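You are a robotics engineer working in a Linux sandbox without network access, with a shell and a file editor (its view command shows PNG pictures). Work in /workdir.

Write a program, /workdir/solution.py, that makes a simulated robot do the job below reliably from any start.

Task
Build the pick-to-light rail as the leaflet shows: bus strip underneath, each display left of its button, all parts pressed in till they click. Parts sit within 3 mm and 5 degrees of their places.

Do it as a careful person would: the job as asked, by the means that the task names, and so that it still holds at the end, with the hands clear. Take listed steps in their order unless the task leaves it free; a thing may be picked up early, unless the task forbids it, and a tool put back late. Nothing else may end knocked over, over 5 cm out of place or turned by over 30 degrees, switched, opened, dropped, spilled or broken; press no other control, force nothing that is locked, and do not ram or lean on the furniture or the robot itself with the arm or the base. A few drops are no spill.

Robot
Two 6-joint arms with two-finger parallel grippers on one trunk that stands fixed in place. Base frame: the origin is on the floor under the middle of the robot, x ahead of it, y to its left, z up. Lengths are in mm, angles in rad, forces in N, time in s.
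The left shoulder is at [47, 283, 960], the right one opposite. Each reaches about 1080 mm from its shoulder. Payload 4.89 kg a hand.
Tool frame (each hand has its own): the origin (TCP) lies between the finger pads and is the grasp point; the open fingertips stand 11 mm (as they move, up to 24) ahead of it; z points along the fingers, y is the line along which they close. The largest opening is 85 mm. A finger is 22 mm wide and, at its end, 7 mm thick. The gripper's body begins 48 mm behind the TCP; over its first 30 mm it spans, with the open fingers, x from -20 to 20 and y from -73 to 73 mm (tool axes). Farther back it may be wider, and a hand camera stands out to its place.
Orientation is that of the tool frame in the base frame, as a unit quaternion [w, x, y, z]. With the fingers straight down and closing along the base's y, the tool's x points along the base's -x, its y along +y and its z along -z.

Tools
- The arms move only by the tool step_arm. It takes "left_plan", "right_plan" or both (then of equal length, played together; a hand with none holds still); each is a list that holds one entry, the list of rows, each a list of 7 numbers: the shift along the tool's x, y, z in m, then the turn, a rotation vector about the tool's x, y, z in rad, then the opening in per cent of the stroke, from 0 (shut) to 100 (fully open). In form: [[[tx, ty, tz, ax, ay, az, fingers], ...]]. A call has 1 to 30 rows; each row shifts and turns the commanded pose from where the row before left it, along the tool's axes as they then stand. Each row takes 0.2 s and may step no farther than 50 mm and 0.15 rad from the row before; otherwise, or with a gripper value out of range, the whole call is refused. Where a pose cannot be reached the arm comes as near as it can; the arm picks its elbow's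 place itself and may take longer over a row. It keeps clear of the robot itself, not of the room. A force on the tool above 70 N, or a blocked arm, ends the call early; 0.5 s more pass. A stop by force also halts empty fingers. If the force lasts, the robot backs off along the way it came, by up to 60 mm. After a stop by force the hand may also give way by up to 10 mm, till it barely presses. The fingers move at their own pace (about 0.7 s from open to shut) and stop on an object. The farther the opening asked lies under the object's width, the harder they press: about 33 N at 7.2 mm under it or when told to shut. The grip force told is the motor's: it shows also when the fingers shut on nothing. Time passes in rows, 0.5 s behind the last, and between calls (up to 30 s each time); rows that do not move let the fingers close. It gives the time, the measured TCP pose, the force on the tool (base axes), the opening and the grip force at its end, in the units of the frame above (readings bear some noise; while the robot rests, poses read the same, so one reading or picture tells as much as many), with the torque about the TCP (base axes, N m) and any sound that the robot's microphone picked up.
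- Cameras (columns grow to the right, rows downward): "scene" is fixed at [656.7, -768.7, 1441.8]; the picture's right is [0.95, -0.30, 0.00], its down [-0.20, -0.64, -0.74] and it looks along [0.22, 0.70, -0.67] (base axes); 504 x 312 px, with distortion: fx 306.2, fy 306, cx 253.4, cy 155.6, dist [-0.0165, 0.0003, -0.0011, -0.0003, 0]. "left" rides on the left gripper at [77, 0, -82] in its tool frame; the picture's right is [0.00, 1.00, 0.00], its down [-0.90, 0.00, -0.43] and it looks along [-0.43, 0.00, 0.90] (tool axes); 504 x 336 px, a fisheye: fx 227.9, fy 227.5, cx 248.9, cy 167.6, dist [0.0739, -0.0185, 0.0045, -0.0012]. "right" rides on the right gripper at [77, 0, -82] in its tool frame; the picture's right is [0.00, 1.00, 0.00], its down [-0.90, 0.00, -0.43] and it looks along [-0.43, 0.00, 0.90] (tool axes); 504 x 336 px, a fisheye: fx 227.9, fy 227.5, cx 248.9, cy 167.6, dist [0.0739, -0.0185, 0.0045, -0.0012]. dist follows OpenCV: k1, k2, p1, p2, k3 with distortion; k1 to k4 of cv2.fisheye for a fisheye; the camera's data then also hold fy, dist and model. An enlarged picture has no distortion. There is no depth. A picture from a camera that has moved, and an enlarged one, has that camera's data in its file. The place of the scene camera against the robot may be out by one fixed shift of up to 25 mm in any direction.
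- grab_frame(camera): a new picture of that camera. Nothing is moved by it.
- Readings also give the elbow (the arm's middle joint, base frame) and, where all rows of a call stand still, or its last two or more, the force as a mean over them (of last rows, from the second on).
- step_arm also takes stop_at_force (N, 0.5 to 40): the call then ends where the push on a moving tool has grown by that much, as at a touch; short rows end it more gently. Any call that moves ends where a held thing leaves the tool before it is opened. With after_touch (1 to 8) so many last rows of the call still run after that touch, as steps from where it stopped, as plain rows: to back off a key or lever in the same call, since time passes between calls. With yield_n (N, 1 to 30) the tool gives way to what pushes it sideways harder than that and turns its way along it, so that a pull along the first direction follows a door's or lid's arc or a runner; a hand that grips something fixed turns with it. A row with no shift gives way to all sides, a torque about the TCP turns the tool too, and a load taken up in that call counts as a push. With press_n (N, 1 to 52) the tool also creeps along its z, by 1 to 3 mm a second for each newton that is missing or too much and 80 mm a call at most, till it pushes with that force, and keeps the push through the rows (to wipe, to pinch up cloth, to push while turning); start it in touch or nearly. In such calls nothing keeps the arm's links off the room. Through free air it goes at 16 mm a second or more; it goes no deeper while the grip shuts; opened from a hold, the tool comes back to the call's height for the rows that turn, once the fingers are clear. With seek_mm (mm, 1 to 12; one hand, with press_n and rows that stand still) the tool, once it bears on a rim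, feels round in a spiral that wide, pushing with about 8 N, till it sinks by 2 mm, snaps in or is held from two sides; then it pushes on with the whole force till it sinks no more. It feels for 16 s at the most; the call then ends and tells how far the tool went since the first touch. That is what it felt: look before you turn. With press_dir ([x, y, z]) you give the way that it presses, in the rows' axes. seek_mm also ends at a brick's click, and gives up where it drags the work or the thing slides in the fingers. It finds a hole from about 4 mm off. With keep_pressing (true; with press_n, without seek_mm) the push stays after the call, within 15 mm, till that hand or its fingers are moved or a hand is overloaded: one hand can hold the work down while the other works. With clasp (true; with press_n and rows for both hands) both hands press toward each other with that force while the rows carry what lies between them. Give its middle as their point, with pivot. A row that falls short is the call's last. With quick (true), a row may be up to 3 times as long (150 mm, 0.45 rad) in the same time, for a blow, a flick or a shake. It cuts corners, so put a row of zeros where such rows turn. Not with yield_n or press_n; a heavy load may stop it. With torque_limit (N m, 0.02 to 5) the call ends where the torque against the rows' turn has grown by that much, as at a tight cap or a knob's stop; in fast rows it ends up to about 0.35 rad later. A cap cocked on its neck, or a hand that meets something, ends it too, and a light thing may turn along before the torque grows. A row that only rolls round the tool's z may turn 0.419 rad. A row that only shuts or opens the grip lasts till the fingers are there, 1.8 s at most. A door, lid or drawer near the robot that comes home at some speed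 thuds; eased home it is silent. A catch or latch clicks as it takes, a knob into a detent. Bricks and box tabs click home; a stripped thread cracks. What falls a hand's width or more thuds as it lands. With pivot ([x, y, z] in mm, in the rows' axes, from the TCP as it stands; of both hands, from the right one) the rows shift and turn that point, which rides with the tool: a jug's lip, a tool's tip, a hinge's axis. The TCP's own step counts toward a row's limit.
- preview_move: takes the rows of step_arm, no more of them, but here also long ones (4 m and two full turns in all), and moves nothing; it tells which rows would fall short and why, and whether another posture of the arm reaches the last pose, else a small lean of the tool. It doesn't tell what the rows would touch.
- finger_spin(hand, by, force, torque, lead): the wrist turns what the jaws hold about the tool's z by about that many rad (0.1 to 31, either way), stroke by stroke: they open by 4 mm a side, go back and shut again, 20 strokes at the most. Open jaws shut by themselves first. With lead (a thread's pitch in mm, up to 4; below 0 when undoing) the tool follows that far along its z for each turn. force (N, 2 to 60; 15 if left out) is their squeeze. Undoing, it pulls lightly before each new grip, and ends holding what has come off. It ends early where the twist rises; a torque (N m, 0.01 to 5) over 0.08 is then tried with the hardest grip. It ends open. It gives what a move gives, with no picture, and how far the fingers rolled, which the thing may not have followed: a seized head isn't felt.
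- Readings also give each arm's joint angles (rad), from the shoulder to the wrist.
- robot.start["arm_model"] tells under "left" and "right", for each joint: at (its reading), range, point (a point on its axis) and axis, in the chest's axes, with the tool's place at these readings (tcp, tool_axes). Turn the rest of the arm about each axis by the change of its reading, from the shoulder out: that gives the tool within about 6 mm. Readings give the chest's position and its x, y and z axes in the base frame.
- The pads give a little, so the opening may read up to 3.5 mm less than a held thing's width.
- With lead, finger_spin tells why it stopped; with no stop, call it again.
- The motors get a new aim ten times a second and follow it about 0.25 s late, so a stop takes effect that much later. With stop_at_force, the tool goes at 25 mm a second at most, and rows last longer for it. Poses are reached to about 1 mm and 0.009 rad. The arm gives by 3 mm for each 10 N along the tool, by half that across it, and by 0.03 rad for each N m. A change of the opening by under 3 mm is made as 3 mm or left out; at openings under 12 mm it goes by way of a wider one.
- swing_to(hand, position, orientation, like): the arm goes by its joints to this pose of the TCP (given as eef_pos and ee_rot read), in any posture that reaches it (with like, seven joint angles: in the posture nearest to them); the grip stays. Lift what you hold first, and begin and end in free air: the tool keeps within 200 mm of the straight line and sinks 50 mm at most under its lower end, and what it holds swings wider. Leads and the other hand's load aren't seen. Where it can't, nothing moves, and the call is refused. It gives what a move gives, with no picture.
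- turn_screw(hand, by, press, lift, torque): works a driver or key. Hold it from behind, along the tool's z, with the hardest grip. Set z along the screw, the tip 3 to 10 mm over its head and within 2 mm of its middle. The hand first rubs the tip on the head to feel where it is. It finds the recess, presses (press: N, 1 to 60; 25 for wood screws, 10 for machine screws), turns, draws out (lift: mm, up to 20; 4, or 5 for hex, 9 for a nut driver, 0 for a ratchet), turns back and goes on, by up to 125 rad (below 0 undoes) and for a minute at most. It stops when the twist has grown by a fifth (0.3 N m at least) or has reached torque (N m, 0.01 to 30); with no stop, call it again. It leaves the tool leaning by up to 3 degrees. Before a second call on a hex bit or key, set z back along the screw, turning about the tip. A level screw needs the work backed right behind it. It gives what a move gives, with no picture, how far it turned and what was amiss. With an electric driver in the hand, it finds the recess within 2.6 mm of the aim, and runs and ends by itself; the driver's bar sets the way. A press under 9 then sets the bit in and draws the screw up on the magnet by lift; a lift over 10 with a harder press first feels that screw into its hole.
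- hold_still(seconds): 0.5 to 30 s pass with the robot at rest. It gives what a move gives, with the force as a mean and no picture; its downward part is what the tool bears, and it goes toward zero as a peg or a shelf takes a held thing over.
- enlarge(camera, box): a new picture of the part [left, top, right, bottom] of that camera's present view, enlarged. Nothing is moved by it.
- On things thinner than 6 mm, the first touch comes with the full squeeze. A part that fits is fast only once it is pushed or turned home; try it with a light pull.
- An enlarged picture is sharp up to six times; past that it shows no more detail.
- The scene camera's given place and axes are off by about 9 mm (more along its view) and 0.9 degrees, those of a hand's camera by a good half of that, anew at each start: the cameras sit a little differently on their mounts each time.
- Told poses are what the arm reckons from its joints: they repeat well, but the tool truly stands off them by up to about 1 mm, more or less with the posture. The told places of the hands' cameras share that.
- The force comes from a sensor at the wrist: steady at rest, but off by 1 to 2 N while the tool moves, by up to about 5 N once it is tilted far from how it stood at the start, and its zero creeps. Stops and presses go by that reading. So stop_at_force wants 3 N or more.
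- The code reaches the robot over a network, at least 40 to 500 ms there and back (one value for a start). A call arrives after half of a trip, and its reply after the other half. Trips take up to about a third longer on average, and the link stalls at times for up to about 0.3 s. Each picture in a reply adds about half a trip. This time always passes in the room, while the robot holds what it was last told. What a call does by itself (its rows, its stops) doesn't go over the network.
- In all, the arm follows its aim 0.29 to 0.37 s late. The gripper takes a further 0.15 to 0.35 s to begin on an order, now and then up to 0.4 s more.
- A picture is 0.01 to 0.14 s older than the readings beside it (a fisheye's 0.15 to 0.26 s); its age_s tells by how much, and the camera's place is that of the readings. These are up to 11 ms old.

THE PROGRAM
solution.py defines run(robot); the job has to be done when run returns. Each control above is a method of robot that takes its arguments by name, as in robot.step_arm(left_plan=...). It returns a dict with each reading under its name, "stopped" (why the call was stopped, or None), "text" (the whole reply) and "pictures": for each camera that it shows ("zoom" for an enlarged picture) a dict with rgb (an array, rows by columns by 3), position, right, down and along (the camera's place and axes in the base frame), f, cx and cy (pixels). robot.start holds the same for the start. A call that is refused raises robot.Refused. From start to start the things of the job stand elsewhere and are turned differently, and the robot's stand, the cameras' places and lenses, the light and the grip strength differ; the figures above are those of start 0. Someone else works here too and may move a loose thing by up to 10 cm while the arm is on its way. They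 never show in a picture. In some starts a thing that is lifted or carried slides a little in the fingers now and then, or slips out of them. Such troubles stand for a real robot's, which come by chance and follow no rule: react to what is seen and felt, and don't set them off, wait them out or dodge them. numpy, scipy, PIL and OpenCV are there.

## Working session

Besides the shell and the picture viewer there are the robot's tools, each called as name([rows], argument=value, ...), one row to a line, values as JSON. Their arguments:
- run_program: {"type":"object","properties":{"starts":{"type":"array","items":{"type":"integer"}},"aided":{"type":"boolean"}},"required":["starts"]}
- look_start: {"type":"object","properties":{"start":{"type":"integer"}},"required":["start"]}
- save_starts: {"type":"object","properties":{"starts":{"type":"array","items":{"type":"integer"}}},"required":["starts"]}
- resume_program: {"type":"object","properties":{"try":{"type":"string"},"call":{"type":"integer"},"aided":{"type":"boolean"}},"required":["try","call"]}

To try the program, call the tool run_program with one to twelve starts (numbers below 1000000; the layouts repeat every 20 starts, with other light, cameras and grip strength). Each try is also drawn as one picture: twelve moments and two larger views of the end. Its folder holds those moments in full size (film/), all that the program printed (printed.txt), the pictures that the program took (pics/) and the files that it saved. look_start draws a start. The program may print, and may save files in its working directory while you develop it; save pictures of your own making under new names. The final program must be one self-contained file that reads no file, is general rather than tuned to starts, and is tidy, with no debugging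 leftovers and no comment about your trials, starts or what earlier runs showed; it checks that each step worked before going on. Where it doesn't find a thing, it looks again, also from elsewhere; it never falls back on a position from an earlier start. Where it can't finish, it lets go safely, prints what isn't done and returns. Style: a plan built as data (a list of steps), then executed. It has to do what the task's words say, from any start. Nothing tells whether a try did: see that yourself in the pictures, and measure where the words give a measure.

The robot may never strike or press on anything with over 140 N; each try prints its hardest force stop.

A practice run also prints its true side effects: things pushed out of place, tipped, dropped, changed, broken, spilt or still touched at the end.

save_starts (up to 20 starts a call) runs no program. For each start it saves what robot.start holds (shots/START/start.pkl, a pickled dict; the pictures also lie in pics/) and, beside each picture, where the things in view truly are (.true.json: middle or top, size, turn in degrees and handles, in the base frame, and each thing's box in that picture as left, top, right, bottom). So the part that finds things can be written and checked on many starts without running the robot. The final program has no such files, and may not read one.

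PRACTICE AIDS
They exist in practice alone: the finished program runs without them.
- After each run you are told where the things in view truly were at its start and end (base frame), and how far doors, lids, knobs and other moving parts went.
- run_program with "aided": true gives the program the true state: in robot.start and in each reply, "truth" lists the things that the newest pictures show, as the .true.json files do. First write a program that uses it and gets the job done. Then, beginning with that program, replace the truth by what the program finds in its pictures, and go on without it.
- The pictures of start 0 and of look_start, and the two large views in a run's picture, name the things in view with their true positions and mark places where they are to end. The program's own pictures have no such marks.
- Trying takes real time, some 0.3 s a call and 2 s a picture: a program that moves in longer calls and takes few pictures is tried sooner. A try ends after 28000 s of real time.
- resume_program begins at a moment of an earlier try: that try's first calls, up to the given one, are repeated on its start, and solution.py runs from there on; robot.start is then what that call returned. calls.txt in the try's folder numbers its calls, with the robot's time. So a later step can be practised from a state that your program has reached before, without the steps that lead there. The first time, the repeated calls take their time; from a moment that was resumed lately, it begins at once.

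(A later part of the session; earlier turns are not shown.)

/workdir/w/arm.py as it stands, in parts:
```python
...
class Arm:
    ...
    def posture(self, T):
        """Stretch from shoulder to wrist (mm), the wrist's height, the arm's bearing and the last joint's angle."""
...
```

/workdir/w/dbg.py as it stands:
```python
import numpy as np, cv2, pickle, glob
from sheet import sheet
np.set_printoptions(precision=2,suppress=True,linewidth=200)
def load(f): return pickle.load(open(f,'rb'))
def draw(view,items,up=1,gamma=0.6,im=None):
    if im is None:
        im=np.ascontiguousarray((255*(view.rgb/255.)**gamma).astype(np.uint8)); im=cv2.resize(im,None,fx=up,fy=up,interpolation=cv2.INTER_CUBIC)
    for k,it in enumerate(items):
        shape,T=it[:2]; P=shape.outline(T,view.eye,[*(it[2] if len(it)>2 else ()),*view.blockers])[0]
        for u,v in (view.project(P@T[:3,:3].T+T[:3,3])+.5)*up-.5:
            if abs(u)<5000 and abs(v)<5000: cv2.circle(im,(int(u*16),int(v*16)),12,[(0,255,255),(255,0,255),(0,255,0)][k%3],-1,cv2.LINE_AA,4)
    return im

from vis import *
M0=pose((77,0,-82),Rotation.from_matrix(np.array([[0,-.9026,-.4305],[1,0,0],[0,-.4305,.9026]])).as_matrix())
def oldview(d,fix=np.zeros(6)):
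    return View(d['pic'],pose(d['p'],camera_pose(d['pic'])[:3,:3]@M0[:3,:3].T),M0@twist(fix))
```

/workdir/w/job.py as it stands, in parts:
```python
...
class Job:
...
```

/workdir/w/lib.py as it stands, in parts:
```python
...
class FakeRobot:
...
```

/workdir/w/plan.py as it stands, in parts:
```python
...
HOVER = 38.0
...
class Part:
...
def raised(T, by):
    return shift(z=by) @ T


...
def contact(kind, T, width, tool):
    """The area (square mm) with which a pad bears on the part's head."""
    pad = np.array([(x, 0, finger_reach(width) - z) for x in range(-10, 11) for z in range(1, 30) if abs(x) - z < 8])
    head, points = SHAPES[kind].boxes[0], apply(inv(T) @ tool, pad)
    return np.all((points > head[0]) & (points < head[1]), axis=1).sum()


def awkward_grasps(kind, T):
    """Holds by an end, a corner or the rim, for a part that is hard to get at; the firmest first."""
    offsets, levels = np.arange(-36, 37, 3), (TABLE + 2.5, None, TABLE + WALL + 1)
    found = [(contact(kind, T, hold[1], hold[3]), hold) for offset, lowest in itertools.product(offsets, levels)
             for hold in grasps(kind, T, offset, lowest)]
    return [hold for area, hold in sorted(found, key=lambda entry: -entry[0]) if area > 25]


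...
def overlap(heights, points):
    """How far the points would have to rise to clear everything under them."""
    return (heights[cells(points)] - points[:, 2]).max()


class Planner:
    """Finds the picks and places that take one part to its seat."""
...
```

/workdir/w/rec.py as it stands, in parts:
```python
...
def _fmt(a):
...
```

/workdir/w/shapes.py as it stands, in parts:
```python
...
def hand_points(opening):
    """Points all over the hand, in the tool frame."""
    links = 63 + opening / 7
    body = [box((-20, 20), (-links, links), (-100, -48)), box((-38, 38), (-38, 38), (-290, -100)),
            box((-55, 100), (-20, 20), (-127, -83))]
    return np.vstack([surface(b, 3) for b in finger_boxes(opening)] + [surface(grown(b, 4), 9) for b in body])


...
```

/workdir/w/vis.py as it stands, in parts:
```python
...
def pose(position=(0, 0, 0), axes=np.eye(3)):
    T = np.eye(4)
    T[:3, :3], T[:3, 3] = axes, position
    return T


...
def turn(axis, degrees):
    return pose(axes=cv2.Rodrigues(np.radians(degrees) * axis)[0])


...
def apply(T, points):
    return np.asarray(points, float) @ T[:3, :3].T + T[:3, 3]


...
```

```bash
cd /workdir/w && cat find.py plan.py
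```

```text
# ---------------------------------------------------------------- finding things on the table

CELL = 2.0
GRID = np.stack(np.meshgrid(np.arange(560, 1160, CELL), np.arange(-720, 720, CELL), indexing="ij"), -1)
RESTS = {"foot": np.eye(4), "end": turn(Y, -90), "other end": turn(Y, 90),
         "side": turn(X, 90), "other side": turn(X, -90), "head": turn(X, 180)}
FLAT = np.array([3.0, 3.0, 0, 0, 0, 3.0])


def cells(points):
    index = np.rint((np.asarray(points)[..., :2] - GRID[0, 0]) / CELL).astype(int)
    return tuple(np.moveaxis(np.clip(index, 0, np.array(GRID.shape[:2]) - 1), -1, 0))


def lying(kind, rest, xy, yaw):
    """Pose of a thing that rests on the table, with its middle over xy."""
    points = apply(RESTS[rest], np.vstack([corners(grown(b, INSET)) for b in SHAPES[kind].boxes]))
    x, y, _ = (points.min(0) + points.max(0)) / 2
    return shift(*xy, TABLE) @ turn(Z, yaw) @ shift(-x, -y, -points[:, 2].min()) @ RESTS[rest]


def fit_flat(views, shape, T, span, angle):
    """Fit a thing that rests on the table and is within span (mm) and angle (degrees) of T."""
    x, y, z = T[:3, :3]
    T = vote(views, shape, T, [(np.r_[x, 0, 0, 0], span), (np.r_[y, 0, 0, 0], span), (np.r_[0, 0, 0, z], angle)], 0.6)
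    return refine(views, shape, T, FLAT, frame=pose(T[:3, 3]), reaches=(1.5, 1.0, 0.7))


def colour_match(views, shape, T):
    area, most = np.sum([view.agreement(shape, T) for view in views], axis=0)[:, 0]
    return area / max(most, 20.0), area


def fit_held(view, shape, expected):
    """Pose of a held part that may have slid or turned between the pads, and the share of its edges found."""
    pads = pose(apply(expected, shape.boxes[0].mean(0)), view.tool[:3, :3])
    x, _, z = (inv(view.tool) @ expected)[:3, :3]
    fits = [refine([view], shape, expected, [1, 0.5, 1, 0.7, 0.4, 0.7], frame=pads, reaches=(1.2, 0.7, 0.4))]
    for angle, (across, down) in itertools.product((0, -4, 4, -8, 8), ((1.5, 7), (7, 9))) if fits[0][1] < 0.9 else ():
        T = pads @ shift(z=3) @ turn(Y, angle) @ inv(pads) @ expected
        T = vote([view], shape, T, [(np.r_[x, 0, 0, 0], across), (np.r_[z, 0, 0, 0], down)], 0.4)
        fits.append(refine([view], shape, T, [1, 0.5, 1, 0.7, 1.5, 0.7], frame=pads))

    def merit(fit):
        across, _, down, _, angle, _ = untwist(inv(pads) @ fit[0] @ inv(expected) @ pads)
        unlikely = 0.03 * abs(across) + max(0.02 * down, -0.06 * down) + (angle / 20) ** 2
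        return fit[1] + 0.5 * colour_match([view], shape, fit[0])[0] - unlikely

    return max(fits, key=merit)


def map_table(views):
    """The cells of the table top, and those of them that no view shows as bare."""
    points = np.dstack([GRID, np.full(GRID.shape[:2], TABLE + 5)])
    bare = np.any([view.label_at(view.project(points)) == BARE for view in views], axis=0).astype(np.uint8)
    _, patches, sizes, _ = cv2.connectedComponentsWithStats(cv2.erode(bare, np.ones((5, 5))), connectivity=4)
    widest = patches == 1 + sizes[1:, cv2.CC_STAT_AREA].argmax()
    top = cv2.fillConvexPoly(np.zeros_like(bare), cv2.convexHull(cv2.findNonZero(widest.astype(np.uint8))), 1)
    return top, cv2.morphologyEx(top & ~bare, cv2.MORPH_CLOSE, np.ones((2, 2)))


def find_bar(taken, length, width):
    """Middle and direction of the bar of that size that stands out best against the table."""
    best, size = (-np.inf, None, None), 2 * (max(taken.shape) // 2) + 60
    long, wide = int(length / CELL), int(width / CELL) | 1
    for yaw in np.arange(0, 180, 1.0):
        warp = cv2.getRotationMatrix2D((taken.shape[1] / 2, taken.shape[0] / 2), 90 - yaw, 1)
        warp[:, 2] += (size - taken.shape[1]) / 2, (size - taken.shape[0]) / 2
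        turned = cv2.warpAffine(taken * np.uint8(255), warp, (size, size))
        core, hem = (cv2.boxFilter(turned, cv2.CV_32F, k, normalize=False) for k in ((long, wide), (long + 16, wide + 12)))
        score = core / (long * wide) - (hem - core) / ((long + 16) * (wide + 12) - long * wide)
        _, top, _, at = cv2.minMaxLoc(score)
        if top > best[0]:
            best = top, GRID[0, 0] + CELL * (cv2.invertAffineTransform(warp) @ (*at, 1))[::-1], yaw
    return best[1:]


def find_long(views, taken, kind, shape):
    """The channel or the strip: pose and share of its edges found."""
    xy, yaw = find_bar(taken, *((2 * HALF_RAIL, WIDTH) if kind == "channel" else (2 * HALF_STRIP, 14)))
    fits = []
    for way in (0, 180):
        T = shift(*xy, TABLE) @ turn(Z, yaw + way)
        T = vote(views, shape, T, [(np.r_[X, 0, 0, 0], 10), (np.r_[Y, 0, 0, 0], 6), (np.r_[0, 0, 0, Z], 1.5)], 1.0)
        T, share = fit_flat(views, shape, T, 2, 0.3)
        fits.append((T, share * (colour_match(views, shape, T)[0] > 0.4 if kind == "strip" else 1)))
    return max(fits, key=lambda fit: fit[1])


def recognise(views, xy, options):
    """The (kind, rest) option that best explains the pictures round xy: quality, kind and pose."""
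    views = [v for v in views if v.shows([*xy, TABLE + 10], -10)]
    shifts = np.array([(x, y, 0) for x in range(-18, 19, 3) for y in range(-18, 19, 3)], float)
    guesses = []
    for kind, rest in options:
        for yaw in range(0, 180 if rest == "foot" and "display" not in kind else 360, 10):
            T = lying(kind, rest, xy, yaw)
            area = sum(view.agreement(SHAPES[kind], T, shifts)[0] for view in views)
            guesses.append((area.max(), kind, pose(shifts[area.argmax()]) @ T))
    fits = []
    for _, kind, T in sorted(guesses, key=lambda guess: -guess[0])[:10]:
        T, share = fit_flat(views, SHAPES[kind], T, 4, 8)
        match, area = colour_match(views, SHAPES[kind], T)
        fits.append((area * share, match * share, kind, T))
    return max(fits, key=lambda fit: fit[0])[1:]


def outline_cells(T, b):
    return cv2.convexHull(np.column_stack(cells(apply(T, corners(b)))[::-1]).astype(np.int32))


def erase(taken, kind, T):
    for b in SHAPES[kind].boxes:
        cv2.fillConvexPoly(taken, outline_cells(T, grown(b, 8)), 0)


def patches_of(taken):
    """The middles of the module-sized patches of taken cells, also of those that touch something big."""
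    big = cv2.dilate(cv2.morphologyEx(taken, cv2.MORPH_OPEN, np.ones((13, 65))), np.ones((7, 7)))
    depth = cv2.distanceTransform(taken & ~big, cv2.DIST_L2, 5) * CELL
    peaks = (depth >= cv2.dilate(depth, np.ones((13, 13)))) & (depth > 5)
    for peak in sorted(zip(*np.nonzero(peaks)), key=lambda cell: -depth[cell]):
        _, labels = cv2.connectedComponents((depth > 0.7 * depth[peak]).astype(np.uint8))
        patch = GRID[labels == labels[peak]]
        if np.ptp(patch, axis=0).max() < 110:
            yield patch.mean(0) if np.ptp(patch, axis=0).max() < 70 else GRID[peak]


def standing_free(taken, kind, T):
    """The share of a ring round the thing that is not taken."""
    ring = np.zeros_like(taken)
    for margin, value in ((14, 1), (9, 0)):
        for b in SHAPES[kind].boxes:
            cv2.fillConvexPoly(ring, outline_cells(T, grown(b, margin)), value)
    return 1 - taken[ring > 0].mean()


def find_modules(views, taken, wanted):
    """Recognise the wanted modules among the taken cells, and erase them. Gives (kind, pose) each."""
    usual = [(kind, "foot") for kind in LENGTH if kind in wanted] + [("cap", "end")] * ("cap" in wanted)
    tumbled = [(kind, rest) for kind in LENGTH for rest in RESTS if kind in wanted and (kind, rest) not in usual]
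    fits, tried, rest = [], [], taken.copy()
    while (xy := next((p for p in patches_of(rest) if all(np.linalg.norm(p - q) > 14 for q in tried)), None)) is not None:
        tried.append(xy)
        fit = recognise(views, xy, usual)
        if fit[0] < 0.55 and (other := recognise(views, xy, tumbled))[0] > fit[0] + 0.08:
            fit = other
        log("found", fit[1], fit[0], fit[2], standing_free(taken, *fit[1:]))  #dev
        if fit[0] > 0.27 and standing_free(taken, *fit[1:]) > 0.5:
            fits.append(fit)
            erase(rest, *fit[1:])
    found = []
    for _, kind, T in sorted(fits, key=lambda fit: -fit[0]):
        if [k for k, _ in found].count(kind) < wanted.count(kind):
            found.append((kind, T))
            erase(taken, kind, T)
    return found


# ---------------------------------------------------------------- what is where, and how to move it

HOVER = 38.0
PITCHES = (0, 10, -10, 20, -20, 30, -30, 38, -38, 45, -45, 52, -52, 59, 66)


class Setback(Exception):
    """A step did not go as expected; it is tried again after a fresh look at the table."""


@dataclass(eq=False)
class Part:
    kind: str
    pose: np.ndarray
    moved: bool = False


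@dataclass
class Move:
    """One pick and place: the tool's pose at the pick, and the part's pose at the end."""
    arm: Arm
    width: float
    opening: int
    grasp: np.ndarray
    target: np.ndarray
    final: bool = False


def raised(T, by):
    return shift(z=by) @ T


def seat(slot):
    """Pose of a seated part in the channel's frame."""
    return shift(z=GROOVE_FLOOR) if LAYOUT[slot] == "strip" else shift(POCKETS[slot], 0, LEDGE)


@functools.cache
def body_points(kind):
    return np.vstack([surface(b, 5) for b in SHAPES[kind].boxes])


def turns_to_upright(T):
    return round(1 - T[2, 2])


def grasps(kind, T, offset=0.0, lowest=None):
    """Ways to hold a resting part: (closing axis in the part's frame, width, pitch, tool pose).
    The pads sit off its middle by the offset and reach down to `lowest`, or else to just above its foot."""
    head = grown(SHAPES[kind].boxes[0], INSET)
    lowest = lowest or max(apply(T, corners(head))[:, 2].min() + (7.5 if kind == "strip" else 1.8), TABLE + 2.5)
    for pitch, axis, side in itertools.product(PITCHES, (1, 0, 2), (1, -1)):
        width, middle = np.ptp(head[:, axis]), head.mean(0)
        if axis == 2:
            width = max(b[1, 2] for b in SHAPES[kind].boxes)
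            middle[2] = width / 2
        if abs(T[2, axis]) < 0.2 and width < 70:
            along = unit(np.cross(side * T[:3, axis], Z))
            tool = hand_pose(apply(T, middle) + offset * along, heading(along), pitch) @ shift(z=6 - finger_reach(width - 2))
            heel = apply(tool, [(x, 0, finger_reach(width - 2) - 3) for x in (-8, 8)])[:, 2].min() - 3
            yield axis, width, pitch, raised(tool, lowest - heel)


def contact(kind, T, width, tool):
    """The area (square mm) with which a pad bears on the part's head."""
    pad = np.array([(x, 0, finger_reach(width) - z) for x in range(-10, 11) for z in range(1, 30) if abs(x) - z < 8])
    head, points = SHAPES[kind].boxes[0], apply(inv(T) @ tool, pad)
    return np.all((points > head[0]) & (points < head[1]), axis=1).sum()


def awkward_grasps(kind, T):
    """Holds by an end, a corner or the rim, for a part that is hard to get at; the firmest first."""
    offsets, levels = np.arange(-36, 37, 3), (TABLE + 2.5, None, TABLE + WALL + 1)
    found = [(contact(kind, T, hold[1], hold[3]), hold) for offset, lowest in itertools.product(offsets, levels)
             for hold in grasps(kind, T, offset, lowest)]
    return [hold for area, hold in sorted(found, key=lambda entry: -entry[0]) if area > 25]


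def heights_of_others(taken):
    """What is not part of the kit is taken to rise backwards from its front edge, as the leaflets do."""
    solid = cv2.dilate(cv2.morphologyEx(taken, cv2.MORPH_OPEN, np.ones((5, 5))), np.ones((3, 3)))
    depth = np.cumsum(solid, axis=0) * CELL
    return (TABLE + ((solid > 0) | (depth > 80)) * np.clip(2 * depth + 4, 25, 280)).astype(np.float32)


class World:
    """The channel, the parts seated in it, the loose parts and the other things on the table."""

    def __init__(self, arms):
        self.arms, self.channel, self.seated, self.loose = arms, None, [], []
        self.table_top, self.others = None, np.full(GRID.shape[:2], TABLE, np.float32)

    def update(self, views):
        """Work out afresh what lies where from views of the whole table."""
        self.table_top, taken = map_table(views)
        channel, share = find_long(views, taken, "channel", self.rail())
        log("channel", channel, share)  #dev
        self.channel, self.loose = channel if share > 0.5 else None, []
        cv2.fillConvexPoly(taken, outline_cells(channel, box((-252, 252), (-28, 28), (0, 0))), 0)
        if LAYOUT.index("strip") not in self.seated:
            T, share = find_long(views, taken, "strip", SHAPES["strip"])
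            log("strip", T, share)  #dev
            if share > 0.5:
                self.loose.append(Part("strip", T))
                erase(taken, "strip", T)
        wanted = [kind for slot, kind in enumerate(LAYOUT) if slot not in self.seated and kind != "strip"]
        self.loose += [Part(kind, T) for kind, T in find_modules(views, taken, wanted)]
        self.others = heights_of_others(taken)

    def next_move(self, slot):
        """The part to handle next for this slot and its move; a neighbour is shifted if it blocks the way."""
        place = apply(self.channel, (POCKETS[slot], 0, 0))
        parts = sorted((p for p in self.loose if p.kind == LAYOUT[slot]),
                       key=lambda p: (not p.moved, np.linalg.norm(p.pose[:3, 3] - place)))
        for part in parts:
            if move := Planner(self, part, slot).next_move(part.pose):
                part.moved = True
                return part, move
        near = [p.pose[:3, 3] for p in parts] + [place]
        gaps = {p: min(np.linalg.norm(p.pose[:3, 3] - q) for q in near) for p in self.loose if p not in parts and not p.moved}
        for other in sorted(gaps, key=gaps.get) if parts else ():
            if gaps[other] < 110 and (move := next(Planner(self, other, None).relays(other.pose), None)):
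                other.moved = True
                return other, move
        raise Setback(f"the {LAYOUT[slot]} cannot be reached" if parts else f"no {LAYOUT[slot]} was found")

    def rail(self):
        """The channel and the parts seated in it, as one shape."""
        return Shape.joined([(SHAPES["channel"], np.eye(4))] + [(SHAPES[LAYOUT[slot]], seat(slot)) for slot in self.seated])

    def heights(self, without=None):
        """How high things reach over each cell, with a margin round loose things."""
        blocks = [(part.pose, grown(b, 2)) for part in self.loose if part is not without for b in SHAPES[part.kind].boxes]
        if self.channel is not None:
            blocks += [(self.channel, box((-HALF_RAIL, HALF_RAIL), (-20, 20), (0, WALL - 1)))]
            blocks += [(self.channel @ seat(slot), grown(b, (0, -2, 0))) for slot in self.seated for b in SHAPES[LAYOUT[slot]].boxes]
        heights = np.zeros_like(self.others)
        for T, b in sorted(blocks, key=lambda block: apply(block[0], corners(block[1]))[:, 2].max()):
            cv2.fillConvexPoly(heights, outline_cells(T, b), apply(T, corners(b))[:, 2].max())
        return np.maximum(heights, self.others)

    def free_spots(self, heights):
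        """Well spread places on the table with room round them, the best first."""
        room = cv2.distanceTransform(self.table_top & (heights <= TABLE), cv2.DIST_L2, 5) * CELL
        far = np.max([np.linalg.norm(GRID - arm.base[:2], axis=2) for arm in self.arms], axis=0)
        merit = np.where(room > 28, np.minimum(room, 60) - 0.15 * np.maximum(far, 800), -np.inf)
        spots = []
        while len(spots) < 24 and np.isfinite(merit.max()):
            spots.append(GRID.reshape(-1, 2)[merit.argmax()])
            merit[np.linalg.norm(GRID - spots[-1], axis=2) < 45] = -np.inf
        return spots


def overlap(heights, points):
    """How far the points would have to rise to clear everything under them."""
    return (heights[cells(points)] - points[:, 2]).max()


class Planner:
    """Finds the picks and places that take one part to its seat."""

    def __init__(self, world, part, slot):
        self.world, self.kind, self.slot = world, part.kind, slot
        self.heights = world.heights(without=part)
        self.spots = world.free_spots(self.heights)

    def fits(self, arm, tool, opening, spare=8.0):
        return (arm.reaches(tool, spare) and arm.reaches(raised(tool, HOVER), spare)
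                and overlap(self.heights, apply(tool, hand_points(opening))) < 0)

    def opening(self, arm, tool, width, spare=8.0):
        """The opening with which the hand gets round the part, or None."""
        return next((int(width + play) for play in (14, 8) if self.fits(arm, tool, int(width + play), spare)), None)

    def insertions(self, T):
        if turns_to_upright(T):
            return
        strip, place = self.kind == "strip", self.world.channel @ seat(self.slot)
        outward = np.sign(POCKETS[self.slot]) * place[:3, 0]
        flips = (0,) if strip or "display" in self.kind else (0, 180)
        moves = []
        for (axis, width, pitch, tool), flip, arm in itertools.product(grasps(self.kind, T), flips, self.world.arms):
            if axis == (0 if strip else 1) and abs(pitch) <= 30:
                target = place @ turn(Z, flip)
                end = pose(outward * (4.5 if self.kind == "cap" else 0)) @ target @ inv(T) @ tool
                tool = T @ inv(target) @ end
                opening = self.fits(arm, end, int(width + 6)) and self.opening(arm, tool, width)
                if opening:
                    view_of_rail = self.kind == "cap" and end[:3, 0] @ outward > 0
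                    swing = abs(arm.posture(end)[3] - arm.posture(tool)[3])
                    cost = abs(pitch) + (pitch < 0) + 5 * view_of_rail + swing / 60 + arm.posture(end)[0] / 200
                    moves.append((cost, Move(arm, width, opening, tool, target, True)))
        yield from (move for _, move in sorted(moves, key=lambda entry: entry[0]))

    def relays(self, T, awkward=False):
        """Moves to a free spot on the table; those that turn the part towards upright come first."""
        options = itertools.product((awkward_grasps if awkward else grasps)(self.kind, T), self.world.arms)
        holds = list(itertools.islice(((arm, width, pitch, tool, opening) for (_, width, pitch, tool), arm in options
                                       if (opening := self.opening(arm, tool, width, 2.0 if awkward else 8.0))), 60))
        middle = apply(T, body_points(self.kind)).mean(0)
        for tipping, spot in itertools.product((True, False) if turns_to_upright(T) and not awkward else (False,), self.spots):
            for (arm, width, pitch, tool, opening), yaw in itertools.product(holds, (0, 45, -45, 90, -90, 135, -135, 180)):
                if tipping and not 38 <= abs(pitch) <= 52:
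                    continue
                tipped = turn(Z, yaw) @ turn(tool[:3, 1], -90 * np.sign(pitch) * tipping) @ pose(-middle) @ T
                if tipping and tipped[2, 2] < T[2, 2] + (0.5 if self.kind != "long display" else -0.5):
                    continue
                target = shift(*spot, TABLE + INSET - apply(tipped, body_points(self.kind))[:, 2].min()) @ tipped
                if (self.fits(arm, target @ inv(T) @ tool, int(width + 8))
                        and overlap(self.heights, apply(raised(target, 1), body_points(self.kind))) < 0):
                    yield Move(arm, width, opening, tool, target)
                    break

    def search(self, T, relays):
        """The first of the moves that seat the part with so many stops on the table, or None."""
        if not relays:
            return next(self.insertions(T), None)
        if turns_to_upright(T) <= relays:
            return next((move for move in itertools.islice(self.relays(T), 30) if self.search(move.target, relays - 1)), None)

    def next_move(self, T):
        move = next(filter(None, (self.search(T, relays) for relays in range(3 + (turns_to_upright(T) > 0)))), None)
        if move or next(self.relays(T), None):
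            return move
        return next(self.relays(T, awkward=True), None)
```

```bash
cd /workdir/w && cat job.py rec.py
```

```text
# ---------------------------------------------------------------- doing the job

NUDGES = ((0, 0), (0, 0), (0.8, 0), (-0.8, 0), (0, 0.8), (0, -0.8))
# Where the fingertips push on a part, clear of its knob: place along the rail, opening, turn of the hand.
PUSH = {"long display": (-12, 0, 0), "short display": (-12, 0, 90), "button": (0, 29, 0), "lamp": (0, 35, 0),
        "cap": (0, 0, 90), "narrow cover": (0, 0, 90), "wide cover": (0, 0, 90)}


@dataclass
class Load:
    """A held part, the move that it is making, and its pose in the tool frame."""
    part: Part
    move: Move
    pose: np.ndarray


def window(middle, half):
    return corners(box(*[(m - half, m + half) for m in middle[:2]], (middle[2], middle[2])))


class Job:
    def __init__(self, robot):
        self.arms = [Arm(robot, side) for side in ("left", "right")]
        self.world = World(self.arms)
        self.load = None

    # ---- moving about

    def park(self, arms=None):
        for arm in self.arms if arms is None else arms:
            home = hand_pose((480, 560 * arm.sign, 1040))
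            if np.abs(arm.aim - home).max() > 5:
                self.travel(arm, home)

    def use(self, arm, opening):
        self.park([other for other in self.arms if other is not arm])
        arm.grip = opening

    def travel(self, arm, goal):
        """Go to the goal, low but clear of everything."""
        load, start, points = self.load, arm.aim, hand_points(int(max(arm.grip, arm.opening)))
        if load:
            points = np.vstack([points, apply(load.pose, body_points(load.part.kind))])
        heights = self.world.heights(without=load and load.part)

        def drawn_in(T, limit):
            out = np.array([min(T[0, 3], limit), T[1, 3]]) - arm.base[:2]
            xy = arm.base[:2] + out * min(1, 830 / np.linalg.norm(out))
            return hand_pose((*xy, T[2, 3]), heading(T[:3, 1]) - 90)

        routes = [[goal]] + [[drawn_in(start, x), drawn_in(goal, x), goal] for x in (860, 760, 680, 620)]
        for ceiling, route in itertools.product((110, 400), routes):
            level = max(T[2, 3] + overlap(heights, apply(T, points)) for T in arm.path(route, 10)) + 12
            way = [raised(T, max(level - T[2, 3], 0)) for T in [start, *route]]
            if level < TABLE + ceiling and all(arm.reaches(T, 0) for T in arm.path(way)[2:]):
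                way = way[int(level <= start[2, 3]):] + [goal] * int(level > goal[2, 3])
                log("travel", arm.side, len(route), level - TABLE)  #dev
                if not arm.move(*way):
                    log("stopped at", start, arm.tool, goal, arm.opening)  #dev
                    raise Setback(f"the arm was stopped on its way: {arm.stopped}")
                return
        raise Setback("there is no clear way for the arm")

    def over_rail(self, x, height, turns):
        """An arm and a pose for its hand above this place along the rail, as upright as the reach allows."""
        heights, channel = self.world.heights(), self.world.channel
        arms = sorted(self.arms, key=lambda arm: arm.aim[0, 3] < 520)
        for pitch, arm, yaw in itertools.product(PITCHES[:7], arms, turns):
            tool = hand_pose(apply(channel, (x, 0, height)), heading(channel[:3, 0]) + yaw, pitch) @ shift(z=-22)
            if arm.reaches(tool) and arm.reaches(raised(tool, HOVER)) and overlap(heights, apply(raised(tool, 8), hand_points(0))) < 0:
                return arm, tool
        raise Setback("the rail is out of reach")

    # ---- looking

    def survey(self):
        """Look over the whole table with both hands and work out what lies where."""
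        world, views = self.world, []
        for arm in sorted(self.arms, key=lambda arm: arm.aim[0, 3] < 520):
            self.use(arm, STROKE)
            mine = []
            for y in (110, 330, 550):
                self.travel(arm, hand_pose((820, y * arm.sign, 1040), -90 * arm.sign))
                arm.calibrated = arm.calibrated or arm.calibrate() > 0.9
                mine += [arm.look(window((x, y * arm.sign, TABLE), 160)) for x in (730, 940)]
            arm.table_tint = np.median([view.tints()[::8, ::8] for view in mine], axis=(0, 1, 2))[:2]
            for view in mine:
                view.pose = view.tool @ arm.mount
                view.classify(arm.table_tint)
            views += mine
        world.update(views)
        if world.channel is None:
            raise Setback("the channel was not found")

    def see_in_hand(self):
        """Measure how the held part sits between the fingers."""
        load = self.load
        arm, shape = load.move.arm, SHAPES[load.part.kind]
        if arm.opening < load.move.width - 6:
            raise Setback(f"the {load.part.kind} has slipped out of the fingers")
        view = arm.look(apply(arm.tool @ load.pose, corners(grown(shape.boxes[0], 12))))
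        view.classify(arm.table_tint)
        T, share = fit_held(view, shape, view.tool @ load.pose)
        E = view.tool @ load.pose; pads = pose(apply(E, shape.boxes[0].mean(0)), view.tool[:3, :3]); log("in hand", load.part.kind, share, untwist(inv(pads) @ T @ inv(E) @ pads)); show(view, (shape, T)); keep(view, "hand", load.part.kind, E, T)  #dev
        if share < 0.45:
            raise Setback(f"the {load.part.kind} was not seen in the hand")
        load.pose = inv(view.tool) @ T

    def see_rail(self, views, x):
        """Refit the channel's pose near this place along it."""
        world, rail = self.world, self.world.rail()
        T = vote(views, rail, world.channel, [(np.eye(6)[0], 5), (np.eye(6)[1], 5)], 0.4)
        T, share = refine(views, rail, T, [2, 2, 1, 0.3, 0.2, 0.5], frame=T @ shift(x, 0, WALL))
        log("rail", share, untwist(inv(world.channel @ shift(x)) @ T @ shift(x))); show(views[0], (rail, T)); keep(views[0], "rail", list(world.seated), world.channel, T)  #dev
        if share < 0.4:
            raise Setback("the channel is no longer where it was")
        world.channel = shift(*apply(T, (x, 0, 0))[:2], TABLE) @ turn(Z, heading(T[:3, 0])) @ shift(-x)
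        return T

    def see_seat(self, arm, slot):
        """How far the part in this slot is from its seat (a twist), and the channel's pose."""
        kind, x = LAYOUT[slot], POCKETS[slot]
        shape = SHAPES[kind]
        view = arm.look(window(apply(self.world.channel, (x, 0, 25)), 35 + LENGTH[kind] / 2))
        view.blockers.append((self.world.channel @ seat(slot), [grown(b, 2) for b in shape.boxes]))
        channel = self.see_rail([view], x)
        view.blockers[-1] = channel, self.world.rail().boxes
        T = vote([view], shape, channel @ seat(slot) @ shift(z=3), [(np.eye(6)[2], 5)], 0.3)
        middle = pose(shape.boxes[0].mean(0))
        T, share = refine([view], shape, T, [0.4, 0.4, 3, 2, 2, 1], frame=T @ middle)
        error = untwist(inv(channel @ seat(slot) @ middle) @ T @ middle)
        log("seat", kind, share, error); show(view, (shape, T)); keep(view, "seat", kind, channel @ seat(slot), T)  #dev
        if share < 0.4:
            raise Setback(f"the {kind} was not seen in its pocket")
        return error, channel

    # ---- handling

    def pick(self, part, move):
        arm, shape = move.arm, SHAPES[part.kind]
        self.use(arm, move.opening)
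        self.travel(arm, raised(move.grasp, HOVER))
        view = arm.look(window(apply(part.pose, shape.boxes[0].mean(0)), 58))
        view.classify(arm.table_tint)
        T, _ = fit_flat([view], shape, part.pose, 8, 4)
        T, share = refine([view], shape, T, [2, 2, 1, 0.3, 0.3, 2], frame=pose(apply(T, shape.boxes[0].mean(0))))
        match = colour_match([view], shape, T)[0]
        log("pick", part.kind, arm.side, share, match, untwist(inv(part.pose) @ T)); show(view, (shape, T)); keep(view, "pick", part.kind, part.pose, T)  #dev
        if share < 0.5 or match < 0.2:
            raise Setback(f"the {part.kind} is no longer where it was")
        grasp, part.pose = T @ inv(part.pose) @ move.grasp, T
        arm.move(raised(grasp, 26), step=15)
        if not arm.move(grasp, step=5, stop_at_force=8):
            raise Setback(f"the fingers met something beside the {part.kind}")
        arm.set_grip(0)
        log("gripped", arm.opening - move.width, arm.force, untwist(inv(grasp) @ arm.tool))  #dev
        if not -5 < arm.opening - move.width < 2:
            raise Setback(f"the {part.kind} was not gripped")
        held = inv(arm.tool) @ T
        self.load = Load(part, move, shift(y=-apply(held, shape.boxes[0].mean(0))[1]) @ held)

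    def let_go(self, arm, opening, rise=30):
        self.load = None
        arm.set_grip(opening)
        arm.move(raised(arm.aim, rise), step=15)

    def set_down(self, target):
        load, arm = self.load, self.load.move.arm
        self.travel(arm, raised(target @ inv(load.pose), 15))
        self.see_in_hand()
        end = target @ inv(load.pose)
        arm.move(raised(end, 8), step=10)
        arm.move(raised(end, -7), step=2, stop_at_force=4)
        log("set down", bool(arm.stopped), untwist(inv(target) @ arm.tool @ load.pose))  #dev
        if arm.tool[2, 3] > end[2, 3] + 5:
            raise Setback(f"something is in the way of the {load.part.kind}")
        load.part.pose = target
        self.let_go(arm, load.move.width + 8)

    def insert(self, slot):
        """Lower the held part into its pocket and press it. True if it clicked."""
        load, world = self.load, self.world
        arm, kind, x = load.move.arm, load.part.kind, POCKETS[slot]
        seated = inv(world.channel) @ load.move.target
        for nudge in NUDGES:
            self.travel(arm, raised(world.channel @ seated @ inv(load.pose), 28))
            self.see_in_hand()
            view = arm.look(window(apply(world.channel, (x, 0, LEDGE)), 130 if kind == "strip" else 75))
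            view.blockers.append((view.tool @ load.pose, [grown(b, 1) for b in SHAPES[kind].boxes]))
            target = self.see_rail([view], x) @ shift(*nudge) @ seated
            end, clicks = target @ inv(load.pose), arm.clicks
            arm.move(raised(end, 18), step=10)
            arm.move(raised(end, -3), step=2.5, stop_at_force=5)
            log("touch", bool(arm.stopped), untwist(inv(target) @ arm.tool @ load.pose))  #dev
            if arm.opening < load.move.width - 6:
                raise Setback(f"the {kind} has slipped out of the fingers")
            for force in {"strip": (10,), "narrow cover": (25,)}.get(kind, (25, 40)):
                arm.press(force)
                height = arm.tool[2, 3] - end[2, 3]
                log("press", force, arm.clicks - clicks, arm.force, untwist(inv(target) @ arm.tool @ load.pose))  #dev
                if arm.clicks > clicks or height > 6:
                    break
            # Beside a narrow cover the pads may land on its neighbours, which by then hold it in line.
            if arm.clicks > clicks or height < {"strip": 2.5, "narrow cover": 13.2}.get(kind, 6):
                self.let_go(arm, load.move.width + 7)
                return arm.clicks > clicks
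        raise Setback(f"the {kind} does not go into its pocket")

    def push_home(self, slot):
        """Press a part that stands in its pocket with the fingertips. True if it clicked."""
        kind = LAYOUT[slot]
        along, opening, yaw = PUSH[kind]
        x, top = POCKETS[slot] + along, LEDGE + TOP[kind]
        arm, tool = self.over_rail(x, top, (yaw, yaw + 180))
        self.use(arm, 50)
        self.travel(arm, raised(tool, HOVER))
        error, channel = self.see_seat(arm, slot)
        arm.set_grip(opening)
        end = pose(apply(channel, (x, 0, top)), tool[:3, :3]) @ shift(z=-finger_reach(opening))
        clicks = arm.clicks
        arm.move(raised(end, 16), step=10)
        arm.move(raised(end, -3), step=2.5, stop_at_force=5)
        log("push touch", arm.tool[2, 3] - end[2, 3])  #dev
        arm.press(40)
        log("pushed", arm.clicks - clicks, arm.tool[2, 3] - end[2, 3])  #dev
        arm.move(raised(arm.aim, HOVER), step=15)
        arm.set_grip(50)
        return arm, arm.clicks > clicks

    def fit(self, slot):
        """Take the part for this slot to its seat, by way of the table where it needs another grip."""
        world, kind = self.world, LAYOUT[slot]
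        while True:
            part, move = world.next_move(slot)
            log("move", part.kind, slot, move.arm.side, move.final, move.opening, move.grasp, move.target)  #dev
            self.pick(part, move)
            if move.final:
                break
            self.set_down(move.target)
        arm, clicked = move.arm, self.insert(slot)
        world.loose.remove(part)
        if not clicked and kind != "strip":
            arm, clicked = self.push_home(slot)
        error, _ = self.see_seat(arm, slot)
        if not clicked and np.abs(error[:3]).max() > (1.5 if kind == "strip" else 0.7):
            raise Setback(f"the {kind} is not home")
        world.seated.append(slot)

    def recover(self):
        """Put back what is held, open the hands and lift them clear."""
        load = self.load
        if load:
            try:
                self.set_down(load.part.pose)
            except Setback:
                pass
        self.load = None
        for arm in self.arms:
            if arm.aim[2, 3] < TABLE + 120:
                self.let_go(arm, min(max(arm.opening + 8, 30), STROKE), HOVER)


# The leaflet's order: strip, displays, lamp and buttons, then caps and covers.
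ORDER = ["strip", "long display", "short display", "lamp", "button", "cap", "wide cover", "narrow cover"]
PLAN = ([("find the channel and the parts", Job.survey, ())]
        + [(f"fit the {kind} in place {slot + 1} from the arrow", Job.fit, (slot,))
           for kind in ORDER for slot in range(len(LAYOUT)) if LAYOUT[slot] == kind]
        + [("take the hands clear", Job.park, ())])
ATTEMPTS = 5


def carry_out(job, name, action, arguments):
    for attempt in range(ATTEMPTS):
        try:
            if attempt and action is not Job.survey:
                job.survey()
            action(job, *arguments)
            return True
        except (Setback, job.refused) as setback:
            print(f"{name}: {setback}")
            log("SETBACK", name, setback)  #dev
            job.recover()
    return False


def run(robot):
    job = Job(robot)
    job.refused = robot.Refused
    for index, step in enumerate(PLAN):
        if not carry_out(job, *step):
            print("Not done:", "; ".join(name for name, _, _ in PLAN[index:-1]))
            carry_out(job, *PLAN[-1])
            return
    print("The rail is built.")


# ---- dev recording
import pickle as _pk
_n=[0]
_look=Arm.look
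def _rec_look(self,points):
    import sys
    e=self.robot.enlarge; got={}
    class P:
        def __getattr__(s,k): return getattr(rob,k)
        def enlarge(s,**kw):
            r=e(**kw); got.update(r); got['box']=kw['box']; return r
    rob=self.robot; self.robot=P()
    try: v=_look(self,points)
    finally: self.robot=rob
    f=sys._getframe(1); tag=f.f_code.co_name
    if tag.startswith('<'): tag=f.f_back.f_code.co_name
    _pk.dump(dict(pic=got['pictures']['zoom'],tool=v.tool,eef=self.tool,mount=self.mount,told=self.told_mount,side=self.side,o=self.opening,tag=tag,box=got['box'],truth=got.get('truth')),open(f'v{_n[0]:03d}.pkl','wb'))
    v.n=_n[0]; _n[0]+=1
    return v
Arm.look=_rec_look
_clock=[0]
_read=Arm.read
def _rec_read(self,reply):
    _clock[0]=reply.get('clock',0); _read(self,reply)
Arm.read=_rec_read
def _fmt(a):
    if isinstance(a,np.ndarray) and a.shape==(4,4):
        e=Rotation.from_matrix(a[:3,:3] if a[2,2]>-0.3 else (a@DOWN)[:3,:3]); 
        import warnings
        with warnings.catch_warnings():
            warnings.simplefilter('ignore'); e=e.as_euler('ZYX',degrees=True)
        return '<%.1f %.1f %.1f|%.1f %.1f %.1f>'%(*a[:3,3],*e)
    if isinstance(a,np.ndarray): return '['+' '.join('%.2f'%x for x in a.ravel())+']'
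    if isinstance(a,(float,np.floating)): return '%.2f'%a
    return str(a)
def log(*a):
    with open('log.txt','a') as f: f.write('%6.1f v%03d '%(_clock[0],_n[0]-1)+' '.join(map(_fmt,a))+'\n')
def show(view,*items):
    im=np.ascontiguousarray((255*(view.rgb/255.)**0.7).astype(np.uint8))
    for k,(shape,T) in enumerate(items):
        P=shape.outline(T,view.eye,view.blockers)[0]
        for u,v in view.project(apply(T,P)):
            if abs(u)<5000 and abs(v)<5000: cv2.circle(im,(int(u*16),int(v*16)),12,[(0,255,255),(255,0,255),(0,255,0)][k%3],-1,cv2.LINE_AA,4)
    cv2.imwrite(f'o{view.n:03d}.jpg',im[...,::-1])
def keep(view,tag,kind,T0,T):
    _pk.dump(dict(n=view.n,tag=tag,kind=kind,T0=T0,T=T,blockers=view.blockers),open(f'k{view.n:03d}{tag}.pkl','wb'))
```

```bash
cd /workdir/w && cat t.py; echo ------; cat tplan.py; echo -----; cat lib.py; echo ----; cat lg.py; ls /workdir /workdir/runs | head -80; ls *.pkl
```

```text
from ts import *
i,cur=next(surveys('010_start5')); V=views_of(cur); job=Job(FakeRobot(5)); w=job.world
import os
if os.path.exists('w5.pkl'): w.table_top,w.channel,w.others,L=load('w5.pkl'); w.loose=[Part(*l) for l in L]
else: w.update(V); pickle.dump((w.table_top,w.channel,w.others,[(p.kind,p.pose) for p in w.loose]),open('w5.pkl','wb'))
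p=[p for p in w.loose if p.pose[0,3]>1040 and p.kind=='narrow cover'][0]; w.loose=[p]
P=Planner(w,p,7); R=[]; arm=w.arms[0]

t0=time.time(); G=awkward_grasps(p.kind,p.pose); print(len(G),time.time()-t0)
for a,wd,pi,tool in G:
    if arm.reaches(tool,2): print(a,pi,arm.posture(tool),arm.reaches(raised(tool,HOVER),2),P.opening(arm,tool,wd,2))
print(next(P.relays(p.pose),None), len(P.spots))

import lib
for dx,dy,da in((0,0,0),(.2,.5,.7),(1,0,0),(1,1,0),(2,1,1),(-1,1,-2),(0,2,0)):
    T=shift(dx,dy,0)@p.pose@turn(Z,da); m=P.next_move(T); print(dx,dy,da,m and (lib._fmt(m.grasp),lib._fmt(m.target),m.arm.posture(m.grasp)[0].round(1),m.opening,contact(p.kind,T,m.width,m.grasp)))
------
from lib import *
import sys
M=load('mounts.pkl')
for s in map(int,sys.argv[1:]):
    job=Job(FakeRobot(s)); w=job.world
    w.loose=[Part(KN[t['name']],tpose(t)) for t in layout(s) if 'channel' not in t['name']]
    w.channel=[tpose(t) for t in layout(s) if 'channel' in t['name']][0]
    if s<12:
        D=[load(f) for f in sorted(glob.glob(f'../runs/010_start{s}/v*.pkl'))]; V=[]
        for side in('left','right'):
            W=[mkview(d,M[s,side]) for i,d in enumerate(D) if d['side']==side and i not in(4,11)]
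            tint=np.median([v.tints()[::8,::8] for v in W],axis=(0,1,2))[:2]
            for v in W: v.classify(tint)
            V+=W
        w.table_top,taken=map_table(V)
        cv2.fillConvexPoly(taken, outline_cells(w.channel, box((-252, 252), (-28, 28), (0, 0))), 0)
        for p in w.loose: erase(taken,p.kind,p.pose)
        others = taken
    else:
        w.table_top=(GRID[...,0]>620).astype(np.uint8); others=0*w.table_top
    w.others=heights_of_others(others)
    t0=time.time(); out=[]
    for kind in ORDER:
      for slot,k in enumerate(LAYOUT):
        if k!=kind: continue
        place=apply(w.channel,(POCKETS[slot],0,0))
        part=min((p for p in w.loose if p.kind==kind),key=lambda p:np.linalg.norm(p.pose[:3,3]-place)); txt=kind[:5]+':'
        for it in range(5):
            m=Planner(w,part,slot).next_move(part.pose)
            if not m: txt+='FAIL'+str(part.pose[:2,3].round()); break
            p=np.degrees(np.arcsin(m.grasp[2,0]))
            txt+=f"{m.arm.side[0].upper()}{p:.0f}"+('' if m.opening-m.width>10 else 'n')+('' if m.final else '>')
            part.pose=m.target
            if m.final: break
        w.loose.remove(part); w.seated.append(slot); out.append(txt)
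    print(s,' '.join(out),round(time.time()-t0,1),flush=True)
-----
from dbg import *
import time
for _f in ('shapes.py','arm.py','rec.py','find.py','plan.py','job.py'): exec(open('/workdir/w/'+_f).read())
from truth import layout,start
VERB=[False]
def log(*a):
    if VERB[0]: print(*map(_fmt,a))
def show(*a): pass
KN={'rail end cap':'cap','long display module':'long display','short display module':'short display','button module':'button','bay lamp':'lamp','narrow blank cover':'narrow cover','wide blank cover':'wide cover','bus strip':'strip','light rail channel':'channel'}
def mkview(d,mount=None):
    v=View(d['pic'],d['tool'],d['mount'] if mount is None else mount); v.blockers=[(d['tool'],[grown(b,.4) for b in finger_boxes(d['o'])])]; return v
def tpose(t):
    T=pose((*t['centre'][:2],740))@turn(Z,t['yaw'])
    if 'cap' in t['name']: T=T@shift(0,0,7.5)@turn(Y,-90)@shift(0,0,-11.4)
    return T
class FakeRobot:
    def __init__(s,n): s.start=start(n)
----
import re,sys
t=open(sys.argv[1]+'/log.txt').read()
skip=sys.argv[2].split(',') if len(sys.argv)>2 else []
for l in re.split(r'\n(?= *\d+\.\d v)',t):
    w=l.split()
    if not w or w[2] in skip: continue
    m=re.findall(r'(?:sound|heard|click|thud)[^\n]*',l.split('\n',1)[1]) if '\n' in l.strip() else []
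    l0=re.sub(r'stopped in row \d+ \(\w+ hand\): the force on the tool changed[^[]*','FORCE ',l.split('\n')[0]); print(re.sub(r' clock: \S+','',l0)[:260].strip(),*m[:1])
/workdir:
pics
runs
shots
solution.py
start0
w

/workdir/runs:
002_start1
003_start19
004_start19
005_start19
006_start19
007_start19
008_start19
009_start19
010_start0
010_start1
010_start10
010_start11
010_start2
010_start3
010_start4
010_start5
010_start6
010_start7
010_start8
010_start9
011_start6
012_start6
013_start3
013_start6
014_start3
015_start3
016_start0
016_start11
016_start2
016_start7
017_start0
017_start11
017_start2
017_start7
fix19.pkl
mounts.pkl
w5.pkl
```

```bash
cd /workdir/w && cat > t2.py <<'E'
from ts import *
job=Job(FakeRobot(5)); w=job.world
w.table_top,w.channel,w.others,L=load('w5.pkl'); w.loose=[Part(*l) for l in L]
p=[p for p in w.loose if p.pose[0,3]>1040 and p.kind=='narrow cover'][0]; w.loose=[p]
import lib
print(lib._fmt(p.pose))
P=Planner(w,p,7); arm=w.arms[0]
for da in (0,1,2,3):
    T=p.pose@turn(Z,da); print('da',da)
    G=awkward_grasps(p.kind,T)
    for a,wd,pi,tool in G:
        if arm.posture(tool)[0]<818: print(a,pi,np.round(arm.posture(tool),1),np.round(arm.posture(raised(tool,HOVER))[0],1),[round(overlap(P.heights,apply(tool,hand_points(int(wd+q)))),1) for q in (14,8)],contact(p.kind,T,wd,tool))
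E
python t2.py
```

```text
<1063.8 80.5 740.0|106.3 -0.0 -0.0>
da 0
0 -52 [816.  841.3 -18.3 -23. ] 811.4 [np.float64(8.5), np.float64(8.5)] 78
0 52 [816.  841.3 -18.3 157. ] 811.4 [np.float64(8.0), np.float64(3.2)] 78
0 -45 [817.2 873.4 -17.6 -25.4] 814.0 [np.float64(4.7), np.float64(3.8)] 51
0 45 [817.2 873.4 -17.6 154.6] 814.0 [np.float64(4.7), np.float64(3.8)] 51
0 -52 [813.8 841.3 -18.4 -23.1] 809.1 [np.float64(8.5), np.float64(8.5)] 48
0 52 [813.8 841.3 -18.4 156.9] 809.1 [np.float64(3.8), np.float64(-1.4)] 48
0 -52 [817.2 848.5 -18.2 -22.9] 812.9 [np.float64(5.0), np.float64(1.7)] 46
0 52 [817.2 848.5 -18.2 157.1] 812.9 [np.float64(5.0), np.float64(1.7)] 46
0 59 [815.9 807.4 -19.1 159.9] 809.6 [np.float64(-1.7), np.float64(-1.4)] 44
0 59 [816.8 814.6 -19.  160. ] 810.9 [np.float64(-1.8), np.float64(-8.1)] 28
0 -45 [814.9 873.4 -17.7 -25.5] 811.8 [np.float64(-1.8), np.float64(-0.2)] 26
0 45 [814.9 873.4 -17.7 154.5] 811.8 [np.float64(-1.8), np.float64(-0.2)] 26
da 1
0 -52 [815.9 841.8 -18.6 -24. ] 811.3 [np.float64(8.5), np.float64(8.5)] 48
0 52 [815.9 841.8 -18.6 156. ] 811.3 [np.float64(-1.7), np.float64(-1.4)] 48
0 -45 [816.9 874.  -17.9 -26.5] 813.8 [np.float64(-1.8), np.float64(-1.4)] 26
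0 45 [816.9 874.  -17.9 153.5] 813.8 [np.float64(-1.8), np.float64(-1.4)] 26
da 2
da 3
```

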